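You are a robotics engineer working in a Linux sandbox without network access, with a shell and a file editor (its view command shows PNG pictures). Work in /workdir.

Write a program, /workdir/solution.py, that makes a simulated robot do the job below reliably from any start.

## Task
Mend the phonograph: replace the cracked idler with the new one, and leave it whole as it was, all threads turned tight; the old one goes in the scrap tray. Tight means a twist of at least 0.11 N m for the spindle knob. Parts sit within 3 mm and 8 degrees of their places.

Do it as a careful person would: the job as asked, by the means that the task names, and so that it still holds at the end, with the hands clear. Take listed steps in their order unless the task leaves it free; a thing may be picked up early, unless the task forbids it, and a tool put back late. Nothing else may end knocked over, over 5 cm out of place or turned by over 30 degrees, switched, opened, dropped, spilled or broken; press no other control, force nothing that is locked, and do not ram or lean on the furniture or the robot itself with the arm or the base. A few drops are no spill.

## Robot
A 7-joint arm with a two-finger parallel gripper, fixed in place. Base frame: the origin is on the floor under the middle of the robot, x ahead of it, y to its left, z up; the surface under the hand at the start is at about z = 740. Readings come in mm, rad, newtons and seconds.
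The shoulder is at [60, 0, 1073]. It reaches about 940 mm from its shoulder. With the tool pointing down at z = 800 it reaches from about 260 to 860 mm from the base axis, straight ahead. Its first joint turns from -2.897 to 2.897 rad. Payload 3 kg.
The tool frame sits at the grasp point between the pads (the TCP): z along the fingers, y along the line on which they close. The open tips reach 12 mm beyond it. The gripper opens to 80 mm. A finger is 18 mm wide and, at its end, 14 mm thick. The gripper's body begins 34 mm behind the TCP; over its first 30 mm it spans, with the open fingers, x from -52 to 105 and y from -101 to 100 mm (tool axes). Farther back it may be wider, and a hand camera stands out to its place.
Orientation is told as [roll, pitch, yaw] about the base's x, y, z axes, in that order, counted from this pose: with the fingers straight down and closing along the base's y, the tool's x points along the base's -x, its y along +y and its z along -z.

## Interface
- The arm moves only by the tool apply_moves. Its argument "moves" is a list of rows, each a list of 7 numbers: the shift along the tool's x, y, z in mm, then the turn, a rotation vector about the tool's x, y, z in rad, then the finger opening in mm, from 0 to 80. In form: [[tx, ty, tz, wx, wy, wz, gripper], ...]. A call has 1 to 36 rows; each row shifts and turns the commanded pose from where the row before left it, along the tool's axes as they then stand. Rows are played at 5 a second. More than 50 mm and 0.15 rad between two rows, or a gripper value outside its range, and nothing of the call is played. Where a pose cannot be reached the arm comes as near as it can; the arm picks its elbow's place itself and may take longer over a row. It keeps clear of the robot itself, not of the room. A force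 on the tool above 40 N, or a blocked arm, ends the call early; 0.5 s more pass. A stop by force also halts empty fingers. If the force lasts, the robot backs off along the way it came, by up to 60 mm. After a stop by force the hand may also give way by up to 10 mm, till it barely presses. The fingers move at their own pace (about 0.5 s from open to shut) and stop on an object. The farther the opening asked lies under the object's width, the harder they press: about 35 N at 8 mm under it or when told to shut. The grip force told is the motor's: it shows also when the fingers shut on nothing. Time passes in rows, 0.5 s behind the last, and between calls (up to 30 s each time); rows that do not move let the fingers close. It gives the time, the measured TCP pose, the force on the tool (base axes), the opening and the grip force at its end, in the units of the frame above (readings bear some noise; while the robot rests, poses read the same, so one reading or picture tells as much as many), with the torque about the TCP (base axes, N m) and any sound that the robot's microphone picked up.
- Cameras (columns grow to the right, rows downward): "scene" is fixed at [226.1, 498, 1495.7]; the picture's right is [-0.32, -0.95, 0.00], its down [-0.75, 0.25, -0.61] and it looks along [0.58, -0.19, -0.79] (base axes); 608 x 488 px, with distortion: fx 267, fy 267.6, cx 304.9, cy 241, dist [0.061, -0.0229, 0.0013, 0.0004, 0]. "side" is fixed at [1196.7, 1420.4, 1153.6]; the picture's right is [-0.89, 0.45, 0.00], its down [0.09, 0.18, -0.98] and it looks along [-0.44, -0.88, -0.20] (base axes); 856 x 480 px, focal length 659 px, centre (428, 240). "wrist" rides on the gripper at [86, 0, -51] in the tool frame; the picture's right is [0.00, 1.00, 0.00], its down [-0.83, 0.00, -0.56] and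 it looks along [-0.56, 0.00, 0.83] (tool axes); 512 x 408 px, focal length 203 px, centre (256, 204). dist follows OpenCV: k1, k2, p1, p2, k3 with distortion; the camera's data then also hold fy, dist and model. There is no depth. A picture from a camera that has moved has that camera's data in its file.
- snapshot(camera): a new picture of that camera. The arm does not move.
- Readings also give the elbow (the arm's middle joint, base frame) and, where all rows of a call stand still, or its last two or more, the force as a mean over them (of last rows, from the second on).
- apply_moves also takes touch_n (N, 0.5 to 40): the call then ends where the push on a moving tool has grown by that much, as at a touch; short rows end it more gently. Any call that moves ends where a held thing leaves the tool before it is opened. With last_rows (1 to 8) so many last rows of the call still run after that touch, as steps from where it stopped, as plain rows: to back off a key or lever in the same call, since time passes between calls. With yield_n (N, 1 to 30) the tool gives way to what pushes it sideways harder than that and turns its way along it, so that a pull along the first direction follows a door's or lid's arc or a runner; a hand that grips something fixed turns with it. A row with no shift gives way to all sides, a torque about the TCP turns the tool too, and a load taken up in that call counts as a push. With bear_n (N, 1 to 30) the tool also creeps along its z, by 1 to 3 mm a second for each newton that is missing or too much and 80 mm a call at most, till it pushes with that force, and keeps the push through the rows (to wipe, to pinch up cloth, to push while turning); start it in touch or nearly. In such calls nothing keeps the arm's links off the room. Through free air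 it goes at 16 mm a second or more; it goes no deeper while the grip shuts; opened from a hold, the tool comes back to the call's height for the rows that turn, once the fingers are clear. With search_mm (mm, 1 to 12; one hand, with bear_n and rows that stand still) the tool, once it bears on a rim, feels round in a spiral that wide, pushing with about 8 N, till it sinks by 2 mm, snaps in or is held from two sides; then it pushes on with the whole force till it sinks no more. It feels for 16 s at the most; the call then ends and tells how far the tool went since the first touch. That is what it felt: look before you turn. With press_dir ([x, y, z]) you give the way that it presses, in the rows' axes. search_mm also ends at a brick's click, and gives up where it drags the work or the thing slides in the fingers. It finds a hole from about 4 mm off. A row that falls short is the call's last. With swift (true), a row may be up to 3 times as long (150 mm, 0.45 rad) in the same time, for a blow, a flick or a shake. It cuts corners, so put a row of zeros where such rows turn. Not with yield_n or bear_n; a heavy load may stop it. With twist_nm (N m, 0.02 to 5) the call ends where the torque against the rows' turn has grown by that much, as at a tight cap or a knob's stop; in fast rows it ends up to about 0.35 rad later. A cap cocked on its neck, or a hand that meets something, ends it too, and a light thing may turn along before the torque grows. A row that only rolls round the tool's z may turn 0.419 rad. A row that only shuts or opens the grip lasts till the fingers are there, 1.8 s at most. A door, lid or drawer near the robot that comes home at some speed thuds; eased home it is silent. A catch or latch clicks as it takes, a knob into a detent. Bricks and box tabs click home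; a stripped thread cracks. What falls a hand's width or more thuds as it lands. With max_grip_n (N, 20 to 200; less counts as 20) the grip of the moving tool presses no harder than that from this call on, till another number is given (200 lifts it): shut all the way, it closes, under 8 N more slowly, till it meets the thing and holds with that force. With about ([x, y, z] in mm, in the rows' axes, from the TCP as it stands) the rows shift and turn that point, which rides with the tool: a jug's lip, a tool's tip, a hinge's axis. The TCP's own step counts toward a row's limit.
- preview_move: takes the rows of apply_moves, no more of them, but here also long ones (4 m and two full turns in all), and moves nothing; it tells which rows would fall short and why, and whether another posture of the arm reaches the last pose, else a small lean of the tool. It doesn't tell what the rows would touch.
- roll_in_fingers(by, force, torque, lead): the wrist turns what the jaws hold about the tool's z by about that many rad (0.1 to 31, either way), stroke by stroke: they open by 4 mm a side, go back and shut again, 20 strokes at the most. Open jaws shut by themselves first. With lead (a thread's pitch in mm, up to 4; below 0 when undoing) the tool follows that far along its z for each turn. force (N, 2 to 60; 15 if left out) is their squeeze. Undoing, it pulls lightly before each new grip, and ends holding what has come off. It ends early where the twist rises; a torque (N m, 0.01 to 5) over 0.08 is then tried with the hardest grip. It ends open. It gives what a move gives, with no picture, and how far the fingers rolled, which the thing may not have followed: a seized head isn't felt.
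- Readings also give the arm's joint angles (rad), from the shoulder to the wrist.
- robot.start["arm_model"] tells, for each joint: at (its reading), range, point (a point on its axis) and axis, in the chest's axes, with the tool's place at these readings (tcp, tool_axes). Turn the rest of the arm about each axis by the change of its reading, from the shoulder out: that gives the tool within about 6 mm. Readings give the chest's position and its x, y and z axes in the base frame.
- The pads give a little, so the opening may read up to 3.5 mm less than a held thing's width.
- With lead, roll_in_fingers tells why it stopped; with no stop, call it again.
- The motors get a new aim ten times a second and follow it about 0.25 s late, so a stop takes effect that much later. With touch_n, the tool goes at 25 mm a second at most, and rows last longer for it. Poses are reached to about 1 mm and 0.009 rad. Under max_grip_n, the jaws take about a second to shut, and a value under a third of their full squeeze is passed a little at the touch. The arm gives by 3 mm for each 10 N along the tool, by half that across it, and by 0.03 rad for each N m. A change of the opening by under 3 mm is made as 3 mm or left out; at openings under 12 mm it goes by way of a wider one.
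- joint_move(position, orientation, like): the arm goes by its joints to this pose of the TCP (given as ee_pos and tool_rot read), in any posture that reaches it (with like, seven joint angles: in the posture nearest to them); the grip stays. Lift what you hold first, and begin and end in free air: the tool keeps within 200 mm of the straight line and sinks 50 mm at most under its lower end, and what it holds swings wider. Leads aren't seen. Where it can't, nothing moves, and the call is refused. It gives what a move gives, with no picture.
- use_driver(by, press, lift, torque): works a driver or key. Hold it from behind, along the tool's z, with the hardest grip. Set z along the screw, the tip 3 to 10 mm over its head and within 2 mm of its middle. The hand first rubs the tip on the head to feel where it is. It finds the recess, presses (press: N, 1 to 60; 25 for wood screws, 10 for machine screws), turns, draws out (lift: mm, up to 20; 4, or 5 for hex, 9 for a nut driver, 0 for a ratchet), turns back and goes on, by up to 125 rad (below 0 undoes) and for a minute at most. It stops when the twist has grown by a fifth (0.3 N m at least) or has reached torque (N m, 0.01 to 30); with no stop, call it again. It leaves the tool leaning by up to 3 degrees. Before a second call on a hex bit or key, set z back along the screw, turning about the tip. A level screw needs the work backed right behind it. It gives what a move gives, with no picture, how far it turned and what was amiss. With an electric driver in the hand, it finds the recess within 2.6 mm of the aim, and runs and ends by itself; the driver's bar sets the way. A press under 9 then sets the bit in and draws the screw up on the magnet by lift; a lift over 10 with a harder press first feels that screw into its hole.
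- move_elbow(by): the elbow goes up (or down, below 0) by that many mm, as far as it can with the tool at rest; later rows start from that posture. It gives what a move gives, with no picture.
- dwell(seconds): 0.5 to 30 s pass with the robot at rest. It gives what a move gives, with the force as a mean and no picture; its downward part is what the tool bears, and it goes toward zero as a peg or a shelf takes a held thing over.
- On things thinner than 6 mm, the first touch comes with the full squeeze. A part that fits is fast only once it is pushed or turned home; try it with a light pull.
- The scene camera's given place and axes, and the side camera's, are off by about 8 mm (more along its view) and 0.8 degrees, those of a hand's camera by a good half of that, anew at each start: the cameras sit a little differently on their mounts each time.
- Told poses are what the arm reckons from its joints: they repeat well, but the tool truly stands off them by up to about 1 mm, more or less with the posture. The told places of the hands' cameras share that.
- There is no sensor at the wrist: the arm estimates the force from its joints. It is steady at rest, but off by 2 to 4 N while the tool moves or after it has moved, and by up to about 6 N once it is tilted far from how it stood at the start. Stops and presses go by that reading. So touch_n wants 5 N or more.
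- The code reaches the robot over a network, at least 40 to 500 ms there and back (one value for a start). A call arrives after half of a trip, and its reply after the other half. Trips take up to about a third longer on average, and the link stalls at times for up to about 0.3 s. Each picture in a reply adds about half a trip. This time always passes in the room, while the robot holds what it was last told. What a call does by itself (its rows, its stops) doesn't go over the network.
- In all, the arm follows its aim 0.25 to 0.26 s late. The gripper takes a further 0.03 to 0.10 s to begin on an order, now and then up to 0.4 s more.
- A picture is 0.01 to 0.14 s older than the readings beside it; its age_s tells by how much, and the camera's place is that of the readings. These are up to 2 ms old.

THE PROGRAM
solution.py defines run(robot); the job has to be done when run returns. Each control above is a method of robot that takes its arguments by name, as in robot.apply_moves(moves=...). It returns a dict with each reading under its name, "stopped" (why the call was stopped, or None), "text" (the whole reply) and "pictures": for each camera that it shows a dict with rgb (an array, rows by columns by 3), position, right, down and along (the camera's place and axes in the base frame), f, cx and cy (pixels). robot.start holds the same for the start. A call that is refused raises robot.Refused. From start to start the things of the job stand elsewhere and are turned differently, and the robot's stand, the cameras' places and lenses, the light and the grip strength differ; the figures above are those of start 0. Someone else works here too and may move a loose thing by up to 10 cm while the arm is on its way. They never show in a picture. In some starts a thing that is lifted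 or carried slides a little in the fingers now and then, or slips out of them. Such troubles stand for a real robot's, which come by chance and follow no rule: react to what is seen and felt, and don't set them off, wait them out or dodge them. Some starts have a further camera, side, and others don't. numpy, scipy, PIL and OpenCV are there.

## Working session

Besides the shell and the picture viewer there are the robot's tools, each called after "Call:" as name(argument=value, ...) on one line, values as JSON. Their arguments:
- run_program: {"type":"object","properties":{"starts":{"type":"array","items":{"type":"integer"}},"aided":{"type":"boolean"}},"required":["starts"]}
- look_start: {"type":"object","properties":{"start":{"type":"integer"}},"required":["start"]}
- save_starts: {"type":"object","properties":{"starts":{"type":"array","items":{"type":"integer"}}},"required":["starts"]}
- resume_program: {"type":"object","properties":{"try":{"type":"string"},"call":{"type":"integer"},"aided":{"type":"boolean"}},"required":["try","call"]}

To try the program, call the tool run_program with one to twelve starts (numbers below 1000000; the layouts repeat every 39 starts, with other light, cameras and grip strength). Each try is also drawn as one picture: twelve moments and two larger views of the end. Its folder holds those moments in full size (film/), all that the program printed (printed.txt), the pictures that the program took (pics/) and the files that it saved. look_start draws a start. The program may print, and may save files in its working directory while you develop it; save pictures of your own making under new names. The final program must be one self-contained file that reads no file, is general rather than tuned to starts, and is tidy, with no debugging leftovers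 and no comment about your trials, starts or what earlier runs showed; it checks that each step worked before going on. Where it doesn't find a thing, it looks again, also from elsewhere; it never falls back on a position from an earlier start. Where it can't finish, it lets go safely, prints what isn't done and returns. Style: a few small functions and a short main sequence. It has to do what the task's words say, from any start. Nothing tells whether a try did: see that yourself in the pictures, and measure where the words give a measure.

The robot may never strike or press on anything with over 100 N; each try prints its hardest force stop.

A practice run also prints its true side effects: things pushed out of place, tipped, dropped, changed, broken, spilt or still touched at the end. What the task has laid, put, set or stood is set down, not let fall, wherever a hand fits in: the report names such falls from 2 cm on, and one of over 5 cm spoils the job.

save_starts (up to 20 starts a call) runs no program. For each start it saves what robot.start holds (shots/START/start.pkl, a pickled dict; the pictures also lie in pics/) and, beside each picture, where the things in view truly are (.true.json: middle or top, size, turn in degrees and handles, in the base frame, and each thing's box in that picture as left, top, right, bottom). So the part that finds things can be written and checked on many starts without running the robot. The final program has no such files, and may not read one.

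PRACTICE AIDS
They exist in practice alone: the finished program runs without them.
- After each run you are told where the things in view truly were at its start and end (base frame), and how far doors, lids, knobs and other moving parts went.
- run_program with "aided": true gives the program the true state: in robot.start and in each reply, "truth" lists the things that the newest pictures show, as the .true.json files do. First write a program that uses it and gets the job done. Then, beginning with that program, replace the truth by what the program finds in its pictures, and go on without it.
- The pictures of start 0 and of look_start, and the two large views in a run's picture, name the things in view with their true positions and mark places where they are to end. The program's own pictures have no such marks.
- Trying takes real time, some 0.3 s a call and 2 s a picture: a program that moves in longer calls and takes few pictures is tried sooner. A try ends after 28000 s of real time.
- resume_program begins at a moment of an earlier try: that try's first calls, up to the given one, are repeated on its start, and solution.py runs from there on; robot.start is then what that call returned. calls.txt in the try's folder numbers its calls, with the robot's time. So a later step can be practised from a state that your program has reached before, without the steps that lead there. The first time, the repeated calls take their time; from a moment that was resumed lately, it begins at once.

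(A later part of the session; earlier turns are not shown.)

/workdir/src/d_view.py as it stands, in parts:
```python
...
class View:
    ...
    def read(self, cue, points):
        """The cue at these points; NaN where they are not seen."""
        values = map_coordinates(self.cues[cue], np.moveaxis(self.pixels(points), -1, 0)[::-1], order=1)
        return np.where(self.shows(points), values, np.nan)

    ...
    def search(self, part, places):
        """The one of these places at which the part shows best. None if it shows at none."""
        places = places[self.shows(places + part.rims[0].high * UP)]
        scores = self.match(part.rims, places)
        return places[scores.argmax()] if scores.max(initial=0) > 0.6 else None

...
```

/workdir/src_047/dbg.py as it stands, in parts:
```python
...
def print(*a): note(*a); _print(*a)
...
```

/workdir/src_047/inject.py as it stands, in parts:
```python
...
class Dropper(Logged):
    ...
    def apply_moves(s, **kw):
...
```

Call:
run_program(starts=[2001,2002,2003,2004,2005,2006,2007,2008,2009,2010,2011,2012])

```text
start 2001: the program ran to its end; ended at 423 s after 234 calls; force stops 0; side effects: none; picture: runs/047_start2001/film.png
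truly, at the start (base frame, mm): phonograph case middle [610.0, 174.0, 797.0], turned 88.0 degrees; new idler middle [667.0, 385.0, 753.0], turned 90.0 degrees; phonograph platter middle [603.0, 134.0, 814.0], turned 88.0 degrees; spindle knob middle [603.0, 134.0, 844.0], turned 88.0 degrees; scrap tray top [597.0, 505.0, 753.0], turned 90.0 degrees; phonograph leaflet middle [372.0, 175.0, 873.0], turned 90.0 degrees; project board middle [637.0, 175.0, 744.0], turned 90.0 degrees
truly, at the end (base frame, mm): phonograph case middle [609.0, 174.0, 797.0], turned 88.0 degrees; new idler middle [646.0, 174.0, 797.0], turned 176.0 degrees; phonograph platter middle [603.0, 134.0, 814.0], turned 86.0 degrees; spindle knob middle [602.0, 134.0, 844.0], turned -30.0 degrees; cracked idler middle [597.0, 504.0, 757.0], turned -140.0 degrees; scrap tray top [597.0, 505.0, 753.0], turned 90.0 degrees; project board middle [637.0, 175.0, 744.0], turned 90.0 degrees; phonograph leaflet middle [372.0, 175.0, 873.0], turned 90.0 degrees; scrap tray middle [597.0, 505.0, 761.0], turned 90.0 degrees
The phonograph is mended.

start 2002: the program ran to its end; ended at 403 s after 242 calls; force stops 0; side effects: none; picture: runs/047_start2002/film.png
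truly, at the start (base frame, mm): phonograph case middle [739.0, 131.0, 797.0], turned 89.0 degrees; new idler middle [767.0, 335.0, 753.0], turned 90.0 degrees; phonograph platter middle [733.0, 91.0, 814.0], turned 89.0 degrees; spindle knob middle [733.0, 91.0, 844.0], turned 89.0 degrees; scrap tray top [697.0, 455.0, 753.0], turned 90.0 degrees; phonograph leaflet middle [472.0, 125.0, 873.0], turned 90.0 degrees
truly, at the end (base frame, mm): phonograph case middle [739.0, 131.0, 797.0], turned 89.0 degrees; new idler middle [776.0, 132.0, 797.0], turned 175.0 degrees; phonograph platter middle [733.0, 92.0, 814.0], turned 87.0 degrees; spindle knob middle [733.0, 91.0, 844.0], turned -34.0 degrees; cracked idler middle [696.0, 455.0, 757.0], turned 117.0 degrees; scrap tray top [697.0, 455.0, 753.0], turned 90.0 degrees; project board middle [737.0, 125.0, 744.0], turned 90.0 degrees; phonograph leaflet middle [472.0, 125.0, 873.0], turned 90.0 degrees; scrap tray middle [697.0, 455.0, 761.0], turned 90.0 degrees
The phonograph is mended.

start 2003: the program ran to its end; ended at 445 s after 243 calls; force stops 0; side effects: none; picture: runs/047_start2003/film.png
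truly, at the start (base frame, mm): phonograph case middle [615.0, 272.0, 797.0], turned 90.0 degrees; new idler middle [667.0, 485.0, 753.0], turned 90.0 degrees; phonograph platter middle [610.0, 232.0, 814.0], turned 90.0 degrees; spindle knob middle [610.0, 232.0, 844.0], turned 90.0 degrees; scrap tray top [597.0, 605.0, 753.0], turned 90.0 degrees; phonograph leaflet middle [372.0, 275.0, 873.0], turned 90.0 degrees; scrap tray middle [597.0, 605.0, 761.0], turned 90.0 degrees; project board middle [637.0, 275.0, 744.0], turned 90.0 degrees
truly, at the end (base frame, mm): phonograph case middle [615.0, 271.0, 797.0], turned 90.0 degrees; new idler middle [651.0, 273.0, 797.0], turned 176.0 degrees; phonograph platter middle [610.0, 231.0, 814.0], turned 95.0 degrees; spindle knob middle [610.0, 231.0, 844.0], turned -26.0 degrees; cracked idler middle [597.0, 605.0, 757.0], turned -75.0 degrees; scrap tray top [597.0, 605.0, 753.0], turned 90.0 degrees; project board middle [637.0, 275.0, 744.0], turned 90.0 degrees; phonograph leaflet middle [372.0, 275.0, 873.0], turned 90.0 degrees; scrap tray middle [597.0, 605.0, 761.0], turned 90.0 degrees
The phonograph is mended.

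start 2004: the program ran to its end; ended at 437 s after 238 calls; force stops 0; side effects: none; picture: runs/047_start2004/film.png
truly, at the start (base frame, mm): phonograph case middle [680.0, 126.0, 797.0], turned 84.0 degrees; new idler middle [717.0, 335.0, 753.0], turned 90.0 degrees; phonograph platter middle [671.0, 87.0, 814.0], turned 84.0 degrees; spindle knob middle [671.0, 87.0, 844.0], turned 84.0 degrees; scrap tray top [647.0, 455.0, 753.0], turned 90.0 degrees; phonograph leaflet middle [422.0, 125.0, 873.0], turned 90.0 degrees
truly, at the end (base frame, mm): phonograph case middle [679.0, 127.0, 797.0], turned 84.0 degrees; new idler middle [716.0, 125.0, 797.0], turned 175.0 degrees; phonograph platter middle [669.0, 88.0, 814.0], turned 80.0 degrees; spindle knob middle [670.0, 88.0, 844.0], turned -31.0 degrees; cracked idler middle [647.0, 455.0, 757.0], turned -138.0 degrees; scrap tray top [647.0, 455.0, 753.0], turned 90.0 degrees; project board middle [687.0, 125.0, 744.0], turned 90.0 degrees; phonograph leaflet middle [422.0, 125.0, 873.0], turned 90.0 degrees; scrap tray middle [647.0, 455.0, 761.0], turned 90.0 degrees
The phonograph is mended.

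start 2005: the program ran to its end; ended at 420 s after 246 calls; force stops 0; side effects: none; picture: runs/047_start2005/film.png
truly, at the start (base frame, mm): phonograph case middle [741.0, 169.0, 797.0], turned 90.0 degrees; new idler middle [770.0, 380.0, 753.0], turned 90.0 degrees; phonograph platter middle [736.0, 129.0, 814.0], turned 90.0 degrees; spindle knob middle [736.0, 129.0, 844.0], turned 90.0 degrees; scrap tray top [699.0, 499.0, 753.0], turned 90.0 degrees; phonograph leaflet middle [472.0, 175.0, 873.0], turned 90.0 degrees
truly, at the end (base frame, mm): phonograph case middle [741.0, 169.0, 797.0], turned 90.0 degrees; new idler middle [778.0, 171.0, 797.0], turned -128.0 degrees; phonograph platter middle [737.0, 130.0, 814.0], turned 83.0 degrees; spindle knob middle [736.0, 129.0, 844.0], turned -29.0 degrees; cracked idler middle [699.0, 499.0, 757.0], turned -71.0 degrees; scrap tray top [699.0, 499.0, 753.0], turned 90.0 degrees; project board middle [741.0, 169.0, 744.0], turned 90.0 degrees; phonograph leaflet middle [472.0, 175.0, 873.0], turned 90.0 degrees; scrap tray middle [699.0, 499.0, 761.0], turned 90.0 degrees
The phonograph is mended.

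start 2006: the program ran to its end; ended at 401 s after 237 calls; force stops 0; side effects: none; picture: runs/047_start2006/film.png
truly, at the start (base frame, mm): phonograph case middle [708.0, 244.0, 797.0], turned 95.0 degrees; new idler middle [717.0, 435.0, 753.0], turned 90.0 degrees; phonograph platter middle [707.0, 204.0, 814.0], turned 95.0 degrees; spindle knob middle [707.0, 204.0, 844.0], turned 95.0 degrees; scrap tray top [647.0, 555.0, 753.0], turned 90.0 degrees; phonograph leaflet middle [420.0, 186.0, 873.0], turned 90.0 degrees
truly, at the end (base frame, mm): phonograph case middle [708.0, 244.0, 797.0], turned 94.0 degrees; new idler middle [745.0, 249.0, 797.0], turned -166.0 degrees; phonograph platter middle [707.0, 204.0, 814.0], turned 90.0 degrees; spindle knob middle [706.0, 204.0, 844.0], turned -25.0 degrees; cracked idler middle [647.0, 556.0, 757.0], turned -72.0 degrees; scrap tray top [647.0, 555.0, 753.0], turned 90.0 degrees; project board middle [687.0, 225.0, 744.0], turned 90.0 degrees; phonograph leaflet middle [420.0, 186.0, 873.0], turned 90.0 degrees; scrap tray middle [647.0, 555.0, 761.0], turned 90.0 degrees
The phonograph is mended.

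start 2007: the program ran to its end; ended at 391 s after 238 calls; force stops 0; side effects: none; picture: runs/047_start2007/film.png
truly, at the start (base frame, mm): phonograph case middle [660.0, 275.0, 797.0], turned 93.0 degrees; new idler middle [667.0, 485.0, 753.0], turned 90.0 degrees; phonograph platter middle [658.0, 235.0, 814.0], turned 93.0 degrees; spindle knob middle [658.0, 235.0, 844.0], turned 93.0 degrees; scrap tray top [597.0, 605.0, 753.0], turned 90.0 degrees; phonograph leaflet middle [372.0, 275.0, 873.0], turned 90.0 degrees
truly, at the end (base frame, mm): phonograph case middle [660.0, 275.0, 797.0], turned 93.0 degrees; new idler middle [697.0, 279.0, 797.0], turned 176.0 degrees; phonograph platter middle [657.0, 235.0, 814.0], turned 93.0 degrees; spindle knob middle [657.0, 235.0, 844.0], turned -21.0 degrees; cracked idler middle [597.0, 605.0, 757.0], turned -73.0 degrees; scrap tray top [597.0, 605.0, 753.0], turned 90.0 degrees; project board middle [637.0, 275.0, 744.0], turned 90.0 degrees; phonograph leaflet middle [372.0, 275.0, 873.0], turned 90.0 degrees; scrap tray middle [597.0, 605.0, 761.0], turned 90.0 degrees
The phonograph is mended.

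start 2008: the program ran to its end; ended at 430 s after 233 calls; force stops 0; side effects: none; picture: runs/047_start2008/film.png
truly, at the start (base frame, mm): phonograph case middle [718.0, 128.0, 797.0], turned 87.0 degrees; new idler middle [767.0, 335.0, 753.0], turned 90.0 degrees; phonograph platter middle [711.0, 88.0, 814.0], turned 87.0 degrees; spindle knob middle [711.0, 88.0, 844.0], turned 87.0 degrees; scrap tray top [697.0, 455.0, 753.0], turned 90.0 degrees; phonograph leaflet middle [472.0, 125.0, 873.0], turned 90.0 degrees
truly, at the end (base frame, mm): phonograph case middle [717.0, 128.0, 797.0], turned 87.0 degrees; new idler middle [754.0, 128.0, 797.0], turned 170.0 degrees; phonograph platter middle [710.0, 89.0, 814.0], turned 80.0 degrees; spindle knob middle [710.0, 88.0, 844.0], turned -69.0 degrees; cracked idler middle [696.0, 455.0, 757.0], turned -135.0 degrees; scrap tray top [697.0, 455.0, 753.0], turned 90.0 degrees; project board middle [737.0, 125.0, 744.0], turned 90.0 degrees; phonograph leaflet middle [472.0, 125.0, 873.0], turned 90.0 degrees; scrap tray middle [697.0, 455.0, 761.0], turned 90.0 degrees
The phonograph is mended.

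start 2009: the program ran to its end; ended at 424 s after 243 calls; force stops 0; side effects: none; picture: runs/047_start2009/film.png
truly, at the start (base frame, mm): phonograph case middle [816.0, 68.0, 797.0], turned 90.0 degrees; new idler middle [817.0, 285.0, 753.0], turned 90.0 degrees; phonograph platter middle [811.0, 28.0, 814.0], turned 90.0 degrees; spindle knob middle [811.0, 28.0, 844.0], turned 90.0 degrees; scrap tray top [747.0, 405.0, 753.0], turned 90.0 degrees; phonograph leaflet middle [522.0, 75.0, 873.0], turned 90.0 degrees
truly, at the end (base frame, mm): phonograph case middle [816.0, 68.0, 797.0], turned 90.0 degrees; new idler middle [852.0, 71.0, 797.0], turned 61.0 degrees; phonograph platter middle [811.0, 29.0, 814.0], turned 90.0 degrees; spindle knob middle [811.0, 28.0, 844.0], turned -31.0 degrees; cracked idler middle [747.0, 405.0, 757.0], turned 124.0 degrees; scrap tray top [747.0, 405.0, 753.0], turned 90.0 degrees; project board middle [787.0, 75.0, 744.0], turned 90.0 degrees; phonograph leaflet middle [522.0, 75.0, 873.0], turned 90.0 degrees; scrap tray middle [747.0, 405.0, 761.0], turned 90.0 degrees; red t-shirt middle [564.0, -186.0, 626.0], its own corners (two of the hem, then the upper outer ends) [[632.0, -184.0, 597.0], [573.0, -188.0, 596.0], [531.0, -88.0, 596.0], [618.0, -261.0, 596.0]], the middle of its top edge [463.0, -176.0, 597.0], 20% lying open
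The phonograph is mended.

start 2010: the program ran to its end; ended at 407 s after 244 calls; force stops 0; side effects: none; picture: runs/047_start2010/film.png
truly, at the start (base frame, mm): phonograph case middle [693.0, 238.0, 797.0], turned 94.0 degrees; new idler middle [717.0, 435.0, 753.0], turned 90.0 degrees; phonograph platter middle [691.0, 198.0, 814.0], turned 94.0 degrees; spindle knob middle [691.0, 198.0, 844.0], turned 94.0 degrees; scrap tray top [647.0, 555.0, 753.0], turned 90.0 degrees; phonograph leaflet middle [422.0, 225.0, 873.0], turned 90.0 degrees; project board middle [687.0, 225.0, 744.0], turned 90.0 degrees
truly, at the end (base frame, mm): phonograph case middle [693.0, 238.0, 797.0], turned 93.0 degrees; new idler middle [730.0, 242.0, 797.0], turned -160.0 degrees; phonograph platter middle [691.0, 197.0, 814.0], turned 90.0 degrees; spindle knob middle [691.0, 198.0, 844.0], turned -23.0 degrees; cracked idler middle [647.0, 556.0, 757.0], turned -72.0 degrees; scrap tray top [647.0, 555.0, 753.0], turned 90.0 degrees; project board middle [687.0, 225.0, 744.0], turned 90.0 degrees; phonograph leaflet middle [422.0, 225.0, 873.0], turned 90.0 degrees; scrap tray middle [647.0, 555.0, 761.0], turned 90.0 degrees
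The phonograph is mended.

start 2011: the program ran to its end; ended at 505 s after 244 calls; force stops 0; side effects: none; picture: runs/047_start2011/film.png
truly, at the start (base frame, mm): phonograph case middle [713.0, 192.0, 797.0], turned 92.0 degrees; new idler middle [767.0, 385.0, 753.0], turned 90.0 degrees; phonograph platter middle [709.0, 152.0, 814.0], turned 92.0 degrees; spindle knob middle [709.0, 152.0, 844.0], turned 92.0 degrees; scrap tray top [697.0, 505.0, 753.0], turned 90.0 degrees; phonograph leaflet middle [472.0, 175.0, 873.0], turned 90.0 degrees
truly, at the end (base frame, mm): phonograph case middle [713.0, 191.0, 797.0], turned 92.0 degrees; new idler middle [749.0, 194.0, 797.0], turned 155.0 degrees; phonograph platter middle [709.0, 151.0, 814.0], turned 90.0 degrees; spindle knob middle [709.0, 151.0, 844.0], turned -28.0 degrees; cracked idler middle [696.0, 505.0, 757.0], turned -69.0 degrees; scrap tray top [697.0, 505.0, 753.0], turned 90.0 degrees; project board middle [737.0, 175.0, 744.0], turned 90.0 degrees; phonograph leaflet middle [472.0, 175.0, 873.0], turned 90.0 degrees; scrap tray middle [697.0, 505.0, 761.0], turned 90.0 degrees
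The phonograph is mended.

start 2012: the program ran to its end; ended at 408 s after 243 calls; force stops 0; side effects: none; picture: runs/047_start2012/film.png
truly, at the start (base frame, mm): phonograph case middle [642.0, 191.0, 797.0], turned 85.0 degrees; new idler middle [667.0, 385.0, 753.0], turned 90.0 degrees; phonograph platter middle [633.0, 152.0, 814.0], turned 85.0 degrees; spindle knob middle [633.0, 152.0, 844.0], turned 85.0 degrees; scrap tray top [597.0, 505.0, 753.0], turned 90.0 degrees; phonograph leaflet middle [372.0, 175.0, 873.0], turned 90.0 degrees; project board middle [637.0, 175.0, 744.0], turned 90.0 degrees
truly, at the end (base frame, mm): phonograph case middle [641.0, 191.0, 797.0], turned 85.0 degrees; new idler middle [678.0, 190.0, 797.0], turned -180.0 degrees; phonograph platter middle [633.0, 152.0, 814.0], turned 86.0 degrees; spindle knob middle [633.0, 152.0, 844.0], turned -29.0 degrees; cracked idler middle [596.0, 505.0, 757.0], turned 114.0 degrees; scrap tray top [597.0, 505.0, 753.0], turned 90.0 degrees; project board middle [637.0, 175.0, 744.0], turned 90.0 degrees; phonograph leaflet middle [372.0, 175.0, 873.0], turned 90.0 degrees; scrap tray middle [597.0, 505.0, 761.0], turned 90.0 degrees
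The phonograph is mended.
```

```bash
cd /workdir && ls runs/047_start2008; tail -32 runs/047_start2008/calls.txt | cut -c1-220; echo; tail -14 runs/047_start2007/calls.txt | cut -c1-220; for s in 044_start119 044_start118 044_start115; do grep -h "tighten" runs/$s/log.txt | cut -c1-420; done
```

```text
calls.txt
film
film.png
pics
printed.txt
solution.py
202 361.3 s apply_moves
203 364.8 s apply_moves
204 365.9 s apply_moves
205 369.5 s apply_moves
206 370.4 s apply_moves
207 371.8 s apply_moves
208 375.3 s apply_moves
209 376.4 s apply_moves
210 380.0 s apply_moves
211 380.9 s apply_moves
212 382.2 s apply_moves
213 385.8 s apply_moves
214 386.7 s apply_moves
215 390.2 s apply_moves
216 391.2 s apply_moves
217 392.5 s apply_moves
218 396.0 s apply_moves
219 397.0 s apply_moves
220 400.5 s apply_moves
221 401.4 s apply_moves
222 402.8 s apply_moves
223 406.3 s apply_moves
224 407.4 s apply_moves
225 409.6 s apply_moves
226 410.5 s apply_moves
227 422.6 s roll_in_fingers
228 423.5 s apply_moves
229 424.9 s apply_moves
230 426.9 s apply_moves
231 427.8 s apply_moves
232 428.8 s apply_moves
233 429.7 s apply_moves

225 364.8 s apply_moves
226 365.6 s apply_moves
227 366.8 s apply_moves
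228 370.2 s apply_moves
229 371.1 s apply_moves
230 373.1 s apply_moves
231 373.9 s apply_moves
232 384.9 s roll_in_fingers
233 385.7 s apply_moves
234 387.0 s apply_moves
235 389.0 s apply_moves
236 389.8 s apply_moves
237 390.5 s apply_moves
238 391.3 s apply_moves
285 persist/screw_on/<genexpr>/tighten {'by': 6.0, 'torque': 0.2, 'lead': 1.0, 'force': 30} t 515.4 p [654.1, 95.0, 852.8] e [-0.0, 0.8, -0.4] r [0.0, 0.0, 0.771] F [1.05, -0.66, -0.36] Mz 0.02 w 42.5 0.1 q [-0.13, -0.68] el 1317 ['fingers rolled: 0.017', 'strokes: 2', 'stopped: the twist at the wrist rose to the torque asked for']
337 persist/screw_on/<genexpr>/tighten {'by': 6.0, 'torque': 0.2, 'lead': 1.0, 'force': 30} t 595.7 p [655.4, 235.5, 851.4] e [0.1, -0.4, -0.8] r [0.002, -0.005, 0.887] F [1.12, 0.6, -2.38] Mz 0.0 w 42.6 0.0 q [0.17, -0.42] el 1295 ['fingers rolled: 0.035', 'strokes: 2', 'stopped: the twist at the wrist rose to the torque asked for']
294 persist/screw_on/<genexpr>/tighten {'by': 6.0, 'torque': 0.2, 'lead': 1.0, 'force': 30} t 478.4 p [632.4, 86.4, 852.9] e [0.4, 0.1, -0.2] r [0.002, -0.002, 0.703] F [-0.02, 0.12, -0.2] Mz 0.13 w 42.3 0.0 q [0.08, -0.52] el 1327 ['fingers rolled: 0.035', 'strokes: 2', 'stopped: the twist at the wrist rose to the torque asked for']
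```

View /workdir/runs/047_start2008/film.png

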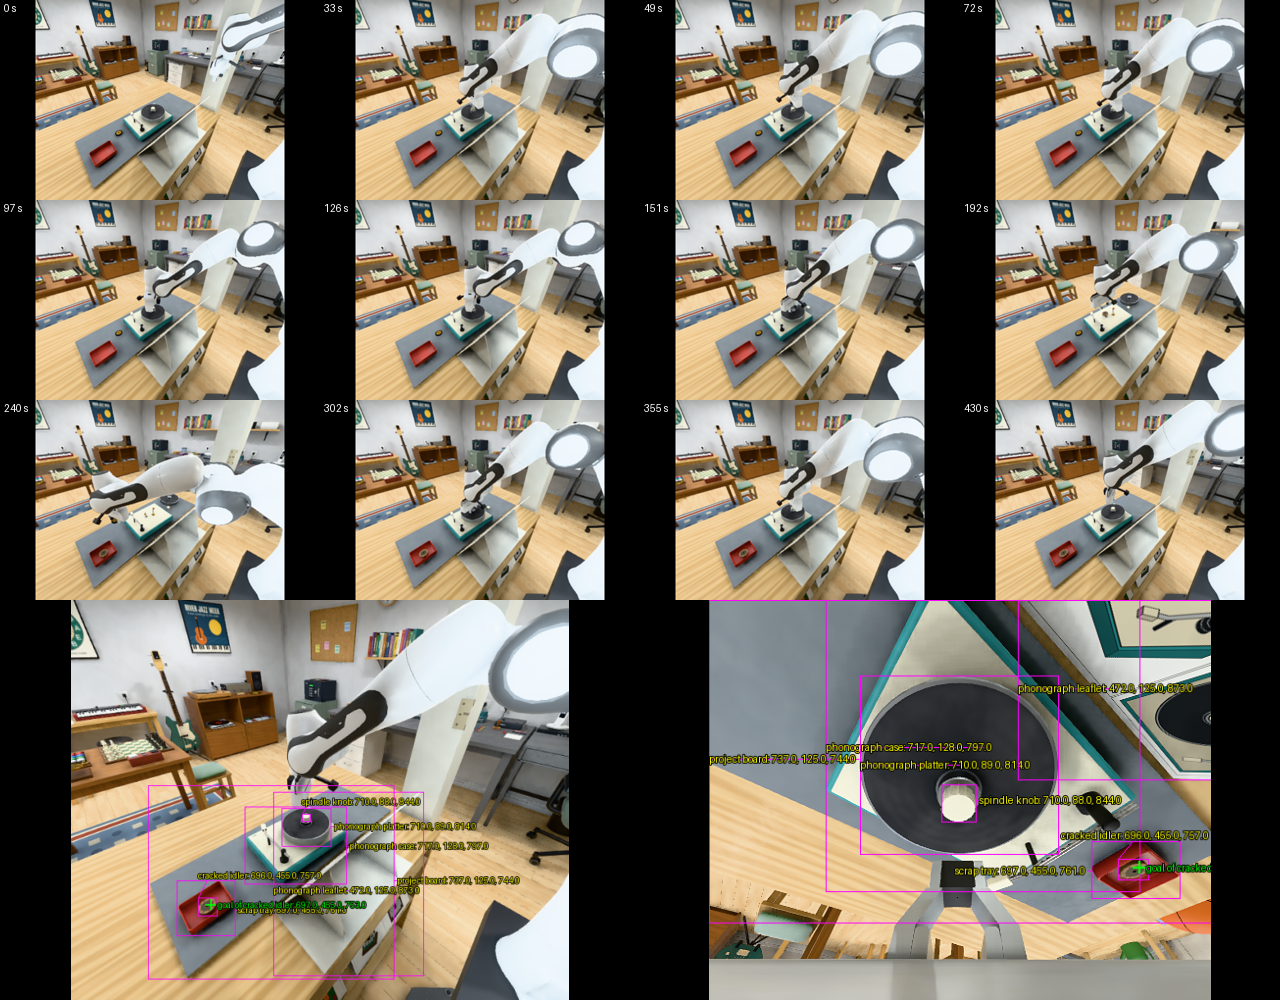

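```bash
cd /workdir && python - <<'E'
import glob,re
rows=[]
for f in sorted(glob.glob('runs/0[2-4]*/log.txt')):
    L=open(f).read().split('\n')
    t=[i for i,l in enumerate(L) if 'tighten' in l]
    if not t: continue
    st=[l for l in L[:t[0]] if 'screw_on/turn_knob/roll' in l]
    o=[re.search(r'Mz (\S+) w (\S+) (\S+)',l).groups() for l in st[-5::2]]
    rows.append((abs(float(o[-1][0])),f[5:-8],o,re.search(r"rolled: ([^']*)",L[t[0]]).group(1),[re.findall('heard[^\']*',l) for l in st[-3:]+[L[t[0]]] if 'heard' in l]))
rows.sort(reverse=True); print(len(rows))
for r in rows[:14]+rows[14::8]: print(*r)
print([r for r in rows if '119' in r[1]])
E
grep -l -i "crack'" runs/*/log.txt runs/*/printed.txt 2>/dev/null | head; grep -h -o -E "heard: [a-z, ]*" runs/*/log.txt runs/*/printed.txt | sort | uniq -c
```

```text
79
0.46 044_start114 [('0.0', '27.3', '20.1'), ('-0.03', '27.3', '19.9'), ('0.46', '27.0', '18.1')] 0.017 []
0.36 024_start69 [('-0.15', '27.2', '19.8'), ('-0.01', '27.2', '19.5'), ('0.36', '26.4', '19.7')] 0.035 []
0.34 046_start130 [('0.04', '27.4', '19.3'), ('0.07', '27.4', '19.6'), ('0.34', '26.6', '16.8')] 0.035 []
0.33 031_start75 [('0.04', '27.2', '17.3'), ('0.0', '27.5', '16.2'), ('0.33', '27.0', '18.0')] 0.017 []
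0.32 028_start88 [('0.19', '26.9', '18.4'), ('0.0', '27.3', '18.7'), ('0.32', '26.9', '16.6')] 0.0 []
0.32 024_start61 [('-0.05', '27.1', '20.3'), ('0.1', '27.1', '20.6'), ('0.32', '26.5', '17.0')] 0.035 []
0.29 045_start123 [('0.14', '27.2', '17.2'), ('0.25', '27.2', '16.9'), ('0.29', '27.2', '17.7')] 0.035 []
0.29 032_start89 [('-0.02', '27.2', '19.9'), ('0.12', '27.2', '19.5'), ('0.29', '26.8', '18.2')] 0.035 []
0.29 024_start62 [('0.08', '26.9', '18.6'), ('0.23', '26.9', '18.5'), ('0.29', '27.3', '17.0')] 0.017 []
0.28 044_start119 [('0.03', '27.4', '16.6'), ('0.12', '27.4', '16.9'), ('0.28', '27.4', '19.6')] 0.017 []
0.27 045_start124 [('0.21', '27.2', '19.9'), ('0.13', '27.2', '19.6'), ('0.27', '26.5', '19.0')] 0.035 []
0.26 045_start120 [('0.02', '27.2', '18.9'), ('-0.02', '27.2', '19.6'), ('0.26', '26.7', '17.4')] 0.035 []
0.26 044_start112 [('0.13', '27.3', '16.8'), ('0.04', '27.3', '18.7'), ('0.26', '26.8', '14.6')] 0.035 []
0.26 027_start75 [('0.06', '27.2', '16.8'), ('-0.02', '27.2', '17.1'), ('0.26', '26.5', '20.8')] 0.035 []
0.26 027_start74 [('-0.03', '26.7', '17.9'), ('0.03', '27.0', '18.0'), ('0.26', '27.0', '14.0')] 0.035 []
0.18 033_start110 [('-0.09', '27.4', '20.1'), ('0.04', '27.4', '19.7'), ('0.18', '26.6', '18.5')] 0.035 []
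0.13 031_start72 [('-0.13', '26.8', '18.2'), ('0.03', '26.8', '18.0'), ('-0.13', '27.5', '16.9')] 0.0 []
0.09 046_start127 [('0.0', '27.0', '18.9'), ('-0.01', '27.0', '19.7'), ('-0.09', '26.6', '19.0')] 0.035 []
0.08 027_start79 [('0.02', '26.9', '19.0'), ('-0.11', '27.0', '19.6'), ('0.08', '27.0', '17.2')] 0.035 []
0.05 027_start77 [('-0.01', '26.9', '19.5'), ('0.02', '27.3', '19.5'), ('-0.05', '26.5', '16.5')] 0.035 []
0.03 028_start84 [('0.01', '27.1', '18.9'), ('0.0', '27.1', '19.2'), ('0.03', '26.7', '17.9')] 0.035 []
0.02 031_start56 [('0.2', '27.2', '19.0'), ('0.02', '27.2', '18.3'), ('-0.02', '26.8', '16.5')] 0.035 []
0.0 024_start66 [('0.04', '27.3', '18.0'), ('-0.03', '27.3', '17.2'), ('0.0', '26.7', '14.8')] 0.017 []
[(0.28, '044_start119', [('0.03', '27.4', '16.6'), ('0.12', '27.4', '16.9'), ('0.28', '27.4', '19.6')], '0.017', [])]
    121 heard: pop
    113 heard: snap
     13 heard: thud
```

```bash
cd /workdir && cat > solution.py <<'E'
def yaw(robot):
    t={t['name']:t for t in robot.snapshot(camera='scene')['truth']+robot.snapshot(camera='wrist')['truth']}
    return [(k[-4:],t[k]['yaw'],t[k]['centre'][2]) for k in ('spindle knob','phonograph case') if k in t]
def run(robot):
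    print(robot.start['text'][-200:]); print(yaw(robot))
    r=robot.apply_moves(moves=[[0,0,0,0,0,-0.4,42]]*6)
    r=robot.apply_moves(moves=[[0,0,0,0,0,0,0]]); print(r['moment'],r['finger_force'])
    for i in range(14):
        r=robot.apply_moves(moves=[[0,0,0,0,0,0.03 if i<6 else 0.15,0]]*2)
        print(i,r['tool_rot'][2],r['moment'][2],r['grip_width'],r['finger_force'],[l for l in r['text'].split('\n') if 'heard' in l],yaw(robot) if i%2 else '')
    robot.apply_moves(moves=[[0,0,0,0,0,0,42]])
E
```

```text
(no output)
```

Call:
resume_program(try="047_start2008", call=227, aided=true)

```text
start 2008: the program ran to its end; ended at 448 s after 33 calls; force stops 0; side effects: none; picture: runs/048_start2008/film.png
truly, at the start (base frame, mm): phonograph case middle [718.0, 128.0, 797.0], turned 87.0 degrees; new idler middle [767.0, 335.0, 753.0], turned 90.0 degrees; phonograph platter middle [711.0, 88.0, 814.0], turned 87.0 degrees; spindle knob middle [711.0, 88.0, 844.0], turned 87.0 degrees; scrap tray top [697.0, 455.0, 753.0], turned 90.0 degrees; phonograph leaflet middle [472.0, 125.0, 873.0], turned 90.0 degrees
truly, at the end (base frame, mm): phonograph case middle [717.0, 128.0, 797.0], turned 87.0 degrees; new idler middle [754.0, 128.0, 797.0], turned 170.0 degrees; phonograph platter middle [710.0, 89.0, 814.0], turned 80.0 degrees; spindle knob middle [710.0, 88.0, 844.0], turned -71.0 degrees; cracked idler middle [696.0, 455.0, 757.0], turned -135.0 degrees; scrap tray top [697.0, 455.0, 753.0], turned 90.0 degrees; project board middle [737.0, 125.0, 744.0], turned 90.0 degrees; phonograph leaflet middle [472.0, 125.0, 873.0], turned 90.0 degrees; scrap tray middle [697.0, 455.0, 761.0], turned 90.0 degrees
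86.1]
chest position: [-0.1, -0.0, 1073.2]
chest axes: [[1.0, 0.0, 0.0], [0.0, 1.0, 0.0], [0.0, 0.0, 1.0]]
fingers rolled: 0.035
strokes: 2
stopped: the twist at the wrist rose to the torque asked for
[('knob', -69.0, 844.0), ('case', 87.0, 797.0)]
[-0.09, -0.02, 0.1] 42.8
0 2.974 0.51 26.9 43.0 [] 
1 2.915 0.51 26.9 43.0 [] [('knob', -72.0, 844.0), ('case', 87.0, 797.0)]
2 2.85 0.61 27.1 43.2 [] 
3 2.791 0.42 26.9 42.3 [] [('knob', -72.0, 844.0), ('case', 87.0, 797.0)]
4 2.723 0.21 26.9 42.4 [] 
5 2.669 0.16 26.7 43.3 [] [('knob', -71.0, 844.0), ('case', 87.0, 797.0)]
6 2.37 0.52 26.9 42.7 [] 
7 2.067 0.33 26.9 42.5 [] [('knob', -71.0, 844.0), ('case', 87.0, 797.0)]
8 1.774 0.51 26.7 42.9 [] 
9 1.468 0.34 26.9 43.4 [] [('knob', -72.0, 844.0), ('case', 87.0, 797.0)]
10 1.178 0.53 26.5 42.5 [] 
11 0.865 0.34 26.9 43.1 [] [('knob', -72.0, 844.0), ('case', 87.0, 797.0)]
12 0.574 0.71 26.2 43.2 [] 
13 0.265 0.31 26.9 42.8 [] [('knob', -72.0, 844.0), ('case', 87.0, 797.0)]
```

```bash
cd /workdir && cp solution.py probe_twist.py && cp solution_047.bak solution.py && md5sum solution.py
```

```text
2d5d928923dfffcab8d4ba79b8fd13c7  solution.py
```

Call:
run_program(starts=[2013,2014,2015,2016,2017,2018,2019,2020,2021,2022,2023,2024])

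```text
start 2013: the program ran to its end; ended at 398 s after 246 calls; force stops 0; side effects: none; picture: runs/049_start2013/film.png
truly, at the start (base frame, mm): phonograph case middle [664.0, 236.0, 797.0], turned 93.0 degrees; new idler middle [667.0, 435.0, 753.0], turned 90.0 degrees; phonograph platter middle [660.0, 195.0, 814.0], turned 93.0 degrees; spindle knob middle [660.0, 195.0, 844.0], turned 93.0 degrees; scrap tray top [597.0, 555.0, 753.0], turned 90.0 degrees; phonograph leaflet middle [372.0, 225.0, 873.0], turned 90.0 degrees
truly, at the end (base frame, mm): phonograph case middle [662.0, 234.0, 797.0], turned 92.0 degrees; new idler middle [699.0, 237.0, 797.0], turned -179.0 degrees; phonograph platter middle [659.0, 194.0, 814.0], turned 90.0 degrees; spindle knob middle [659.0, 194.0, 844.0], turned -28.0 degrees; cracked idler middle [595.0, 556.0, 757.0], turned 114.0 degrees; scrap tray top [597.0, 555.0, 753.0], turned 90.0 degrees; project board middle [637.0, 225.0, 744.0], turned 90.0 degrees; phonograph leaflet middle [372.0, 225.0, 873.0], turned 90.0 degrees; scrap tray middle [597.0, 555.0, 761.0], turned 90.0 degrees
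The phonograph is mended.

start 2014: the program ran to its end; ended at 486 s after 240 calls; force stops 0; side effects: none; picture: runs/049_start2014/film.png
truly, at the start (base frame, mm): phonograph case middle [658.0, 182.0, 797.0], turned 89.0 degrees; new idler middle [667.0, 385.0, 753.0], turned 90.0 degrees; phonograph platter middle [652.0, 142.0, 814.0], turned 89.0 degrees; spindle knob middle [652.0, 142.0, 844.0], turned 89.0 degrees; scrap tray top [597.0, 505.0, 753.0], turned 90.0 degrees; phonograph leaflet middle [372.0, 175.0, 873.0], turned 90.0 degrees; project board middle [637.0, 175.0, 744.0], turned 90.0 degrees; scrap tray middle [597.0, 505.0, 761.0], turned 90.0 degrees
truly, at the end (base frame, mm): phonograph case middle [657.0, 182.0, 797.0], turned 89.0 degrees; new idler middle [694.0, 183.0, 797.0], turned -179.0 degrees; phonograph platter middle [652.0, 142.0, 814.0], turned 86.0 degrees; spindle knob middle [651.0, 142.0, 845.0], turned -33.0 degrees; cracked idler middle [597.0, 504.0, 757.0], turned -139.0 degrees; scrap tray top [597.0, 505.0, 753.0], turned 90.0 degrees; project board middle [637.0, 175.0, 744.0], turned 90.0 degrees; phonograph leaflet middle [372.0, 175.0, 873.0], turned 90.0 degrees; scrap tray middle [597.0, 505.0, 761.0], turned 90.0 degrees
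The phonograph is mended.

start 2015: the program ran to its end; ended at 486 s after 270 calls; force stops 0; side effects: none; picture: runs/049_start2015/film.png
truly, at the start (base frame, mm): phonograph case middle [662.0, 139.0, 797.0], turned 86.0 degrees; new idler middle [667.0, 335.0, 753.0], turned 90.0 degrees; phonograph platter middle [655.0, 99.0, 814.0], turned 86.0 degrees; spindle knob middle [655.0, 99.0, 844.0], turned 86.0 degrees; scrap tray top [597.0, 455.0, 753.0], turned 90.0 degrees; phonograph leaflet middle [372.0, 125.0, 873.0], turned 90.0 degrees
truly, at the end (base frame, mm): phonograph case middle [661.0, 139.0, 797.0], turned 86.0 degrees; new idler middle [698.0, 138.0, 797.0], turned -179.0 degrees; phonograph platter middle [653.0, 100.0, 814.0], turned 82.0 degrees; spindle knob middle [654.0, 99.0, 844.0], turned -32.0 degrees; cracked idler middle [596.0, 454.0, 757.0], turned -26.0 degrees; scrap tray top [597.0, 455.0, 753.0], turned 90.0 degrees; project board middle [637.0, 125.0, 744.0], turned 90.0 degrees; phonograph leaflet middle [372.0, 125.0, 873.0], turned 90.0 degrees; scrap tray middle [597.0, 455.0, 761.0], turned 90.0 degrees
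the cracked idler slipped out of the fingers; trying again
The phonograph is mended.

start 2016: the program ran to its end; ended at 396 s after 237 calls; force stops 0; side effects: none; picture: runs/049_start2016/film.png
truly, at the start (base frame, mm): phonograph case middle [737.0, 175.0, 797.0], turned 90.0 degrees; new idler middle [767.0, 385.0, 753.0], turned 90.0 degrees; phonograph platter middle [732.0, 135.0, 814.0], turned 90.0 degrees; spindle knob middle [732.0, 135.0, 844.0], turned 90.0 degrees; scrap tray top [697.0, 505.0, 753.0], turned 90.0 degrees; phonograph leaflet middle [472.0, 175.0, 873.0], turned 90.0 degrees
truly, at the end (base frame, mm): phonograph case middle [736.0, 176.0, 797.0], turned 90.0 degrees; new idler middle [773.0, 178.0, 797.0], turned -100.0 degrees; phonograph platter middle [730.0, 136.0, 814.0], turned 83.0 degrees; spindle knob middle [731.0, 136.0, 844.0], turned -30.0 degrees; cracked idler middle [697.0, 505.0, 757.0], turned -70.0 degrees; scrap tray top [697.0, 505.0, 753.0], turned 90.0 degrees; project board middle [737.0, 175.0, 744.0], turned 90.0 degrees; phonograph leaflet middle [472.0, 175.0, 873.0], turned 90.0 degrees; scrap tray middle [697.0, 505.0, 761.0], turned 90.0 degrees
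The phonograph is mended.

start 2017: the program ran to its end; ended at 437 s after 231 calls; force stops 0; side effects: none; picture: runs/049_start2017/film.png
truly, at the start (base frame, mm): phonograph case middle [679.0, 141.0, 797.0], turned 97.0 degrees; new idler middle [717.0, 335.0, 753.0], turned 90.0 degrees; phonograph platter middle [679.0, 100.0, 814.0], turned 97.0 degrees; spindle knob middle [679.0, 100.0, 844.0], turned 97.0 degrees; scrap tray top [647.0, 455.0, 753.0], turned 90.0 degrees; phonograph leaflet middle [422.0, 125.0, 873.0], turned 90.0 degrees
truly, at the end (base frame, mm): phonograph case middle [679.0, 140.0, 797.0], turned 97.0 degrees; new idler middle [715.0, 146.0, 797.0], turned 176.0 degrees; phonograph platter middle [679.0, 100.0, 814.0], turned 97.0 degrees; spindle knob middle [679.0, 100.0, 844.0], turned 73.0 degrees; cracked idler middle [647.0, 456.0, 757.0], turned 51.0 degrees; scrap tray top [647.0, 455.0, 753.0], turned 90.0 degrees; project board middle [687.0, 125.0, 744.0], turned 90.0 degrees; phonograph leaflet middle [422.0, 125.0, 873.0], turned 90.0 degrees; scrap tray middle [647.0, 455.0, 761.0], turned 90.0 degrees
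The phonograph is mended.

start 2018: the program ran to its end; ended at 431 s after 240 calls; force stops 0; side effects: none; picture: runs/049_start2018/film.png
truly, at the start (base frame, mm): phonograph case middle [683.0, 182.0, 797.0], turned 92.0 degrees; new idler middle [717.0, 385.0, 753.0], turned 90.0 degrees; phonograph platter middle [679.0, 142.0, 814.0], turned 92.0 degrees; spindle knob middle [679.0, 142.0, 844.0], turned 92.0 degrees; scrap tray top [647.0, 505.0, 753.0], turned 90.0 degrees; phonograph leaflet middle [422.0, 175.0, 873.0], turned 90.0 degrees
truly, at the end (base frame, mm): phonograph case middle [682.0, 182.0, 797.0], turned 92.0 degrees; new idler middle [719.0, 185.0, 797.0], turned 176.0 degrees; phonograph platter middle [679.0, 142.0, 814.0], turned 91.0 degrees; spindle knob middle [678.0, 142.0, 844.0], turned -29.0 degrees; cracked idler middle [648.0, 505.0, 757.0], turned 115.0 degrees; scrap tray top [647.0, 505.0, 753.0], turned 90.0 degrees; project board middle [687.0, 175.0, 744.0], turned 90.0 degrees; phonograph leaflet middle [422.0, 175.0, 873.0], turned 90.0 degrees; scrap tray middle [647.0, 505.0, 761.0], turned 90.0 degrees
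The phonograph is mended.

start 2019: the program ran to its end; ended at 405 s after 245 calls; force stops 0; side effects: none; picture: runs/049_start2019/film.png
truly, at the start (base frame, mm): phonograph case middle [687.0, 125.0, 797.0], turned 90.0 degrees; new idler middle [717.0, 335.0, 753.0], turned 90.0 degrees; phonograph platter middle [682.0, 85.0, 814.0], turned 90.0 degrees; spindle knob middle [682.0, 85.0, 844.0], turned 90.0 degrees; scrap tray top [647.0, 455.0, 753.0], turned 90.0 degrees; phonograph leaflet middle [422.0, 125.0, 873.0], turned 90.0 degrees
truly, at the end (base frame, mm): phonograph case middle [686.0, 125.0, 797.0], turned 90.0 degrees; new idler middle [723.0, 127.0, 797.0], turned -176.0 degrees; phonograph platter middle [681.0, 85.0, 814.0], turned 90.0 degrees; spindle knob middle [681.0, 85.0, 844.0], turned -33.0 degrees; cracked idler middle [646.0, 455.0, 757.0], turned -133.0 degrees; scrap tray top [647.0, 455.0, 753.0], turned 90.0 degrees; project board middle [687.0, 125.0, 744.0], turned 90.0 degrees; phonograph leaflet middle [422.0, 125.0, 873.0], turned 90.0 degrees; scrap tray middle [647.0, 455.0, 761.0], turned 90.0 degrees; red t-shirt middle [464.0, -136.0, 626.0], its own corners (two of the hem, then the upper outer ends) [[532.0, -134.0, 597.0], [473.0, -138.0, 596.0], [431.0, -38.0, 596.0], [518.0, -211.0, 596.0]], the middle of its top edge [363.0, -126.0, 597.0], 20% lying open
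The phonograph is mended.

start 2020: the program ran to its end; ended at 411 s after 242 calls; force stops 0; side effects: none; picture: runs/049_start2020/film.png
truly, at the start (base frame, mm): phonograph case middle [683.0, 136.0, 797.0], turned 82.0 degrees; new idler middle [717.0, 335.0, 753.0], turned 90.0 degrees; phonograph platter middle [673.0, 97.0, 814.0], turned 82.0 degrees; spindle knob middle [673.0, 97.0, 844.0], turned 82.0 degrees; scrap tray top [647.0, 455.0, 753.0], turned 90.0 degrees; phonograph leaflet middle [422.0, 125.0, 873.0], turned 90.0 degrees; project board middle [687.0, 125.0, 744.0], turned 90.0 degrees; scrap tray middle [647.0, 455.0, 761.0], turned 90.0 degrees
truly, at the end (base frame, mm): phonograph case middle [682.0, 136.0, 797.0], turned 82.0 degrees; new idler middle [719.0, 133.0, 797.0], turned 175.0 degrees; phonograph platter middle [672.0, 97.0, 814.0], turned 81.0 degrees; spindle knob middle [672.0, 97.0, 844.0], turned -33.0 degrees; cracked idler middle [645.0, 456.0, 757.0], turned 42.0 degrees; scrap tray top [647.0, 455.0, 753.0], turned 90.0 degrees; project board middle [687.0, 125.0, 744.0], turned 90.0 degrees; phonograph leaflet middle [422.0, 125.0, 873.0], turned 90.0 degrees; scrap tray middle [647.0, 455.0, 761.0], turned 90.0 degrees
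The phonograph is mended.

start 2021: the program ran to its end; ended at 415 s after 254 calls; force stops 0; side effects: none; picture: runs/049_start2021/film.png
truly, at the start (base frame, mm): phonograph case middle [604.0, 128.0, 797.0], turned 92.0 degrees; new idler middle [667.0, 335.0, 753.0], turned 90.0 degrees; phonograph platter middle [600.0, 87.0, 814.0], turned 92.0 degrees; spindle knob middle [600.0, 87.0, 844.0], turned 92.0 degrees; scrap tray top [597.0, 455.0, 753.0], turned 90.0 degrees; phonograph leaflet middle [372.0, 125.0, 873.0], turned 90.0 degrees; project board middle [637.0, 125.0, 744.0], turned 90.0 degrees
truly, at the end (base frame, mm): phonograph case middle [603.0, 128.0, 797.0], turned 92.0 degrees; new idler middle [640.0, 130.0, 797.0], turned 171.0 degrees; phonograph platter middle [600.0, 88.0, 814.0], turned 92.0 degrees; spindle knob middle [599.0, 87.0, 844.0], turned -32.0 degrees; cracked idler middle [595.0, 456.0, 757.0], turned 46.0 degrees; scrap tray top [597.0, 455.0, 753.0], turned 90.0 degrees; project board middle [637.0, 125.0, 744.0], turned 90.0 degrees; phonograph leaflet middle [372.0, 125.0, 873.0], turned 90.0 degrees; scrap tray middle [597.0, 455.0, 761.0], turned 90.0 degrees
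the knob has to be taken with the hand upright; trying again
The phonograph is mended.

start 2022: the program ran to its end; ended at 473 s after 243 calls; force stops 0; side effects: none; picture: runs/049_start2022/film.png
truly, at the start (base frame, mm): phonograph case middle [664.0, 296.0, 797.0], turned 88.0 degrees; new idler middle [667.0, 485.0, 753.0], turned 90.0 degrees; phonograph platter middle [658.0, 256.0, 814.0], turned 88.0 degrees; spindle knob middle [658.0, 256.0, 844.0], turned 88.0 degrees; scrap tray top [597.0, 605.0, 753.0], turned 90.0 degrees; phonograph leaflet middle [372.0, 275.0, 873.0], turned 90.0 degrees
truly, at the end (base frame, mm): phonograph case middle [664.0, 296.0, 797.0], turned 88.0 degrees; new idler middle [700.0, 296.0, 797.0], turned 165.0 degrees; phonograph platter middle [657.0, 256.0, 814.0], turned 88.0 degrees; spindle knob middle [657.0, 256.0, 844.0], turned -28.0 degrees; cracked idler middle [597.0, 606.0, 757.0], turned -72.0 degrees; scrap tray top [597.0, 605.0, 753.0], turned 90.0 degrees; project board middle [637.0, 275.0, 744.0], turned 90.0 degrees; phonograph leaflet middle [372.0, 275.0, 873.0], turned 90.0 degrees; scrap tray middle [597.0, 605.0, 761.0], turned 90.0 degrees
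The phonograph is mended.

start 2023: the program ran to its end; ended at 476 s after 243 calls; force stops 0; side effects: none; picture: runs/049_start2023/film.png
truly, at the start (base frame, mm): phonograph case middle [667.0, 190.0, 797.0], turned 97.0 degrees; new idler middle [717.0, 385.0, 753.0], turned 90.0 degrees; phonograph platter middle [667.0, 150.0, 814.0], turned 97.0 degrees; spindle knob middle [667.0, 150.0, 844.0], turned 97.0 degrees; scrap tray top [647.0, 505.0, 753.0], turned 90.0 degrees; phonograph leaflet middle [422.0, 175.0, 873.0], turned 90.0 degrees
truly, at the end (base frame, mm): phonograph case middle [666.0, 189.0, 797.0], turned 96.0 degrees; new idler middle [703.0, 196.0, 797.0], turned -179.0 degrees; phonograph platter middle [665.0, 149.0, 814.0], turned 74.0 degrees; spindle knob middle [665.0, 149.0, 844.0], turned -26.0 degrees; cracked idler middle [646.0, 505.0, 757.0], turned -132.0 degrees; scrap tray top [647.0, 505.0, 753.0], turned 90.0 degrees; project board middle [687.0, 175.0, 744.0], turned 90.0 degrees; phonograph leaflet middle [422.0, 175.0, 873.0], turned 90.0 degrees; scrap tray middle [647.0, 505.0, 761.0], turned 90.0 degrees
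The phonograph is mended.

start 2024: the program ran to its end; ended at 428 s after 234 calls; force stops 0; side effects: none; picture: runs/049_start2024/film.png
truly, at the start (base frame, mm): phonograph case middle [718.0, 185.0, 797.0], turned 89.0 degrees; new idler middle [717.0, 385.0, 753.0], turned 90.0 degrees; phonograph platter middle [712.0, 145.0, 814.0], turned 89.0 degrees; spindle knob middle [712.0, 145.0, 844.0], turned 89.0 degrees; scrap tray top [647.0, 505.0, 753.0], turned 90.0 degrees; phonograph leaflet middle [422.0, 175.0, 873.0], turned 90.0 degrees; project board middle [687.0, 175.0, 744.0], turned 90.0 degrees
truly, at the end (base frame, mm): phonograph case middle [718.0, 185.0, 797.0], turned 89.0 degrees; new idler middle [755.0, 186.0, 797.0], turned -179.0 degrees; phonograph platter middle [711.0, 145.0, 814.0], turned 85.0 degrees; spindle knob middle [712.0, 145.0, 844.0], turned -31.0 degrees; cracked idler middle [647.0, 503.0, 757.0], turned 111.0 degrees; scrap tray top [647.0, 505.0, 753.0], turned 90.0 degrees; project board middle [687.0, 175.0, 744.0], turned 90.0 degrees; phonograph leaflet middle [422.0, 175.0, 873.0], turned 90.0 degrees; scrap tray middle [647.0, 505.0, 761.0], turned 90.0 degrees
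The phonograph is mended.
```

```bash
cd /workdir && grep -B1 -H roll_in runs/049_start20{13,14,16,17,18}/calls.txt; cp probe_twist.py solution.py
```

```text
runs/049_start2013/calls.txt-239 379.8 s apply_moves
runs/049_start2013/calls.txt:240 391.7 s roll_in_fingers
--
runs/049_start2014/calls.txt-233 466.6 s apply_moves
runs/049_start2014/calls.txt:234 477.9 s roll_in_fingers
--
runs/049_start2016/calls.txt-230 378.4 s apply_moves
runs/049_start2016/calls.txt:231 389.9 s roll_in_fingers
--
runs/049_start2017/calls.txt-224 416.5 s apply_moves
runs/049_start2017/calls.txt:225 428.9 s roll_in_fingers
--
runs/049_start2018/calls.txt-233 411.1 s apply_moves
runs/049_start2018/calls.txt:234 423.1 s roll_in_fingers
```

Call:
resume_program(try="049_start2017", call=225, aided=true)

```text
start 2017: the program ran to its end; ended at 457 s after 33 calls; force stops 0; side effects: none; picture: runs/050_start2017/film.png
truly, at the start (base frame, mm): phonograph case middle [679.0, 141.0, 797.0], turned 97.0 degrees; new idler middle [717.0, 335.0, 753.0], turned 90.0 degrees; phonograph platter middle [679.0, 100.0, 814.0], turned 97.0 degrees; spindle knob middle [679.0, 100.0, 844.0], turned 97.0 degrees; scrap tray top [647.0, 455.0, 753.0], turned 90.0 degrees; phonograph leaflet middle [422.0, 125.0, 873.0], turned 90.0 degrees
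truly, at the end (base frame, mm): phonograph case middle [679.0, 140.0, 797.0], turned 97.0 degrees; new idler middle [715.0, 146.0, 797.0], turned 176.0 degrees; phonograph platter middle [679.0, 100.0, 814.0], turned 97.0 degrees; spindle knob middle [679.0, 100.0, 844.0], turned 71.0 degrees; cracked idler middle [647.0, 456.0, 757.0], turned 51.0 degrees; scrap tray top [647.0, 455.0, 753.0], turned 90.0 degrees; project board middle [687.0, 125.0, 744.0], turned 90.0 degrees; phonograph leaflet middle [422.0, 125.0, 873.0], turned 90.0 degrees; scrap tray middle [647.0, 455.0, 761.0], turned 90.0 degrees
302.9]
chest position: [-0.1, 0.1, 1072.9]
chest axes: [[1.0, 0.0, 0.0], [0.0, 1.0, 0.0], [0.0, 0.0, 1.0]]
fingers rolled: 0.017
strokes: 2
stopped: the twist at the wrist rose to the torque asked for
[('knob', 73.0, 844.0), ('case', 97.0, 797.0)]
[-0.01, 0.1, -0.08] 38.6
0 3.009 0.43 26.6 38.1 [] 
1 2.943 0.35 27.0 38.3 [] [('knob', 71.0, 844.0), ('case', 97.0, 797.0)]
2 2.888 0.36 27.0 38.3 [] 
3 2.822 0.25 27.0 38.1 [] [('knob', 71.0, 844.0), ('case', 97.0, 797.0)]
4 2.763 0.16 27.0 38.2 [] 
5 2.7 0.15 27.0 38.1 [] [('knob', 71.0, 844.0), ('case', 97.0, 797.0)]
6 2.405 0.46 26.6 37.6 [] 
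7 2.096 0.15 27.0 38.0 [] [('knob', 71.0, 844.0), ('case', 97.0, 797.0)]
8 1.805 0.26 26.6 38.0 [] 
9 1.5 0.26 27.0 38.1 [] [('knob', 71.0, 844.0), ('case', 97.0, 797.0)]
10 1.206 0.27 26.6 37.7 [] 
11 0.902 0.12 27.0 38.2 [] [('knob', 71.0, 844.0), ('case', 97.0, 797.0)]
12 0.602 0.18 26.3 38.8 [] 
13 0.302 0.37 27.0 37.8 [] [('knob', 71.0, 844.0), ('case', 97.0, 797.0)]
```

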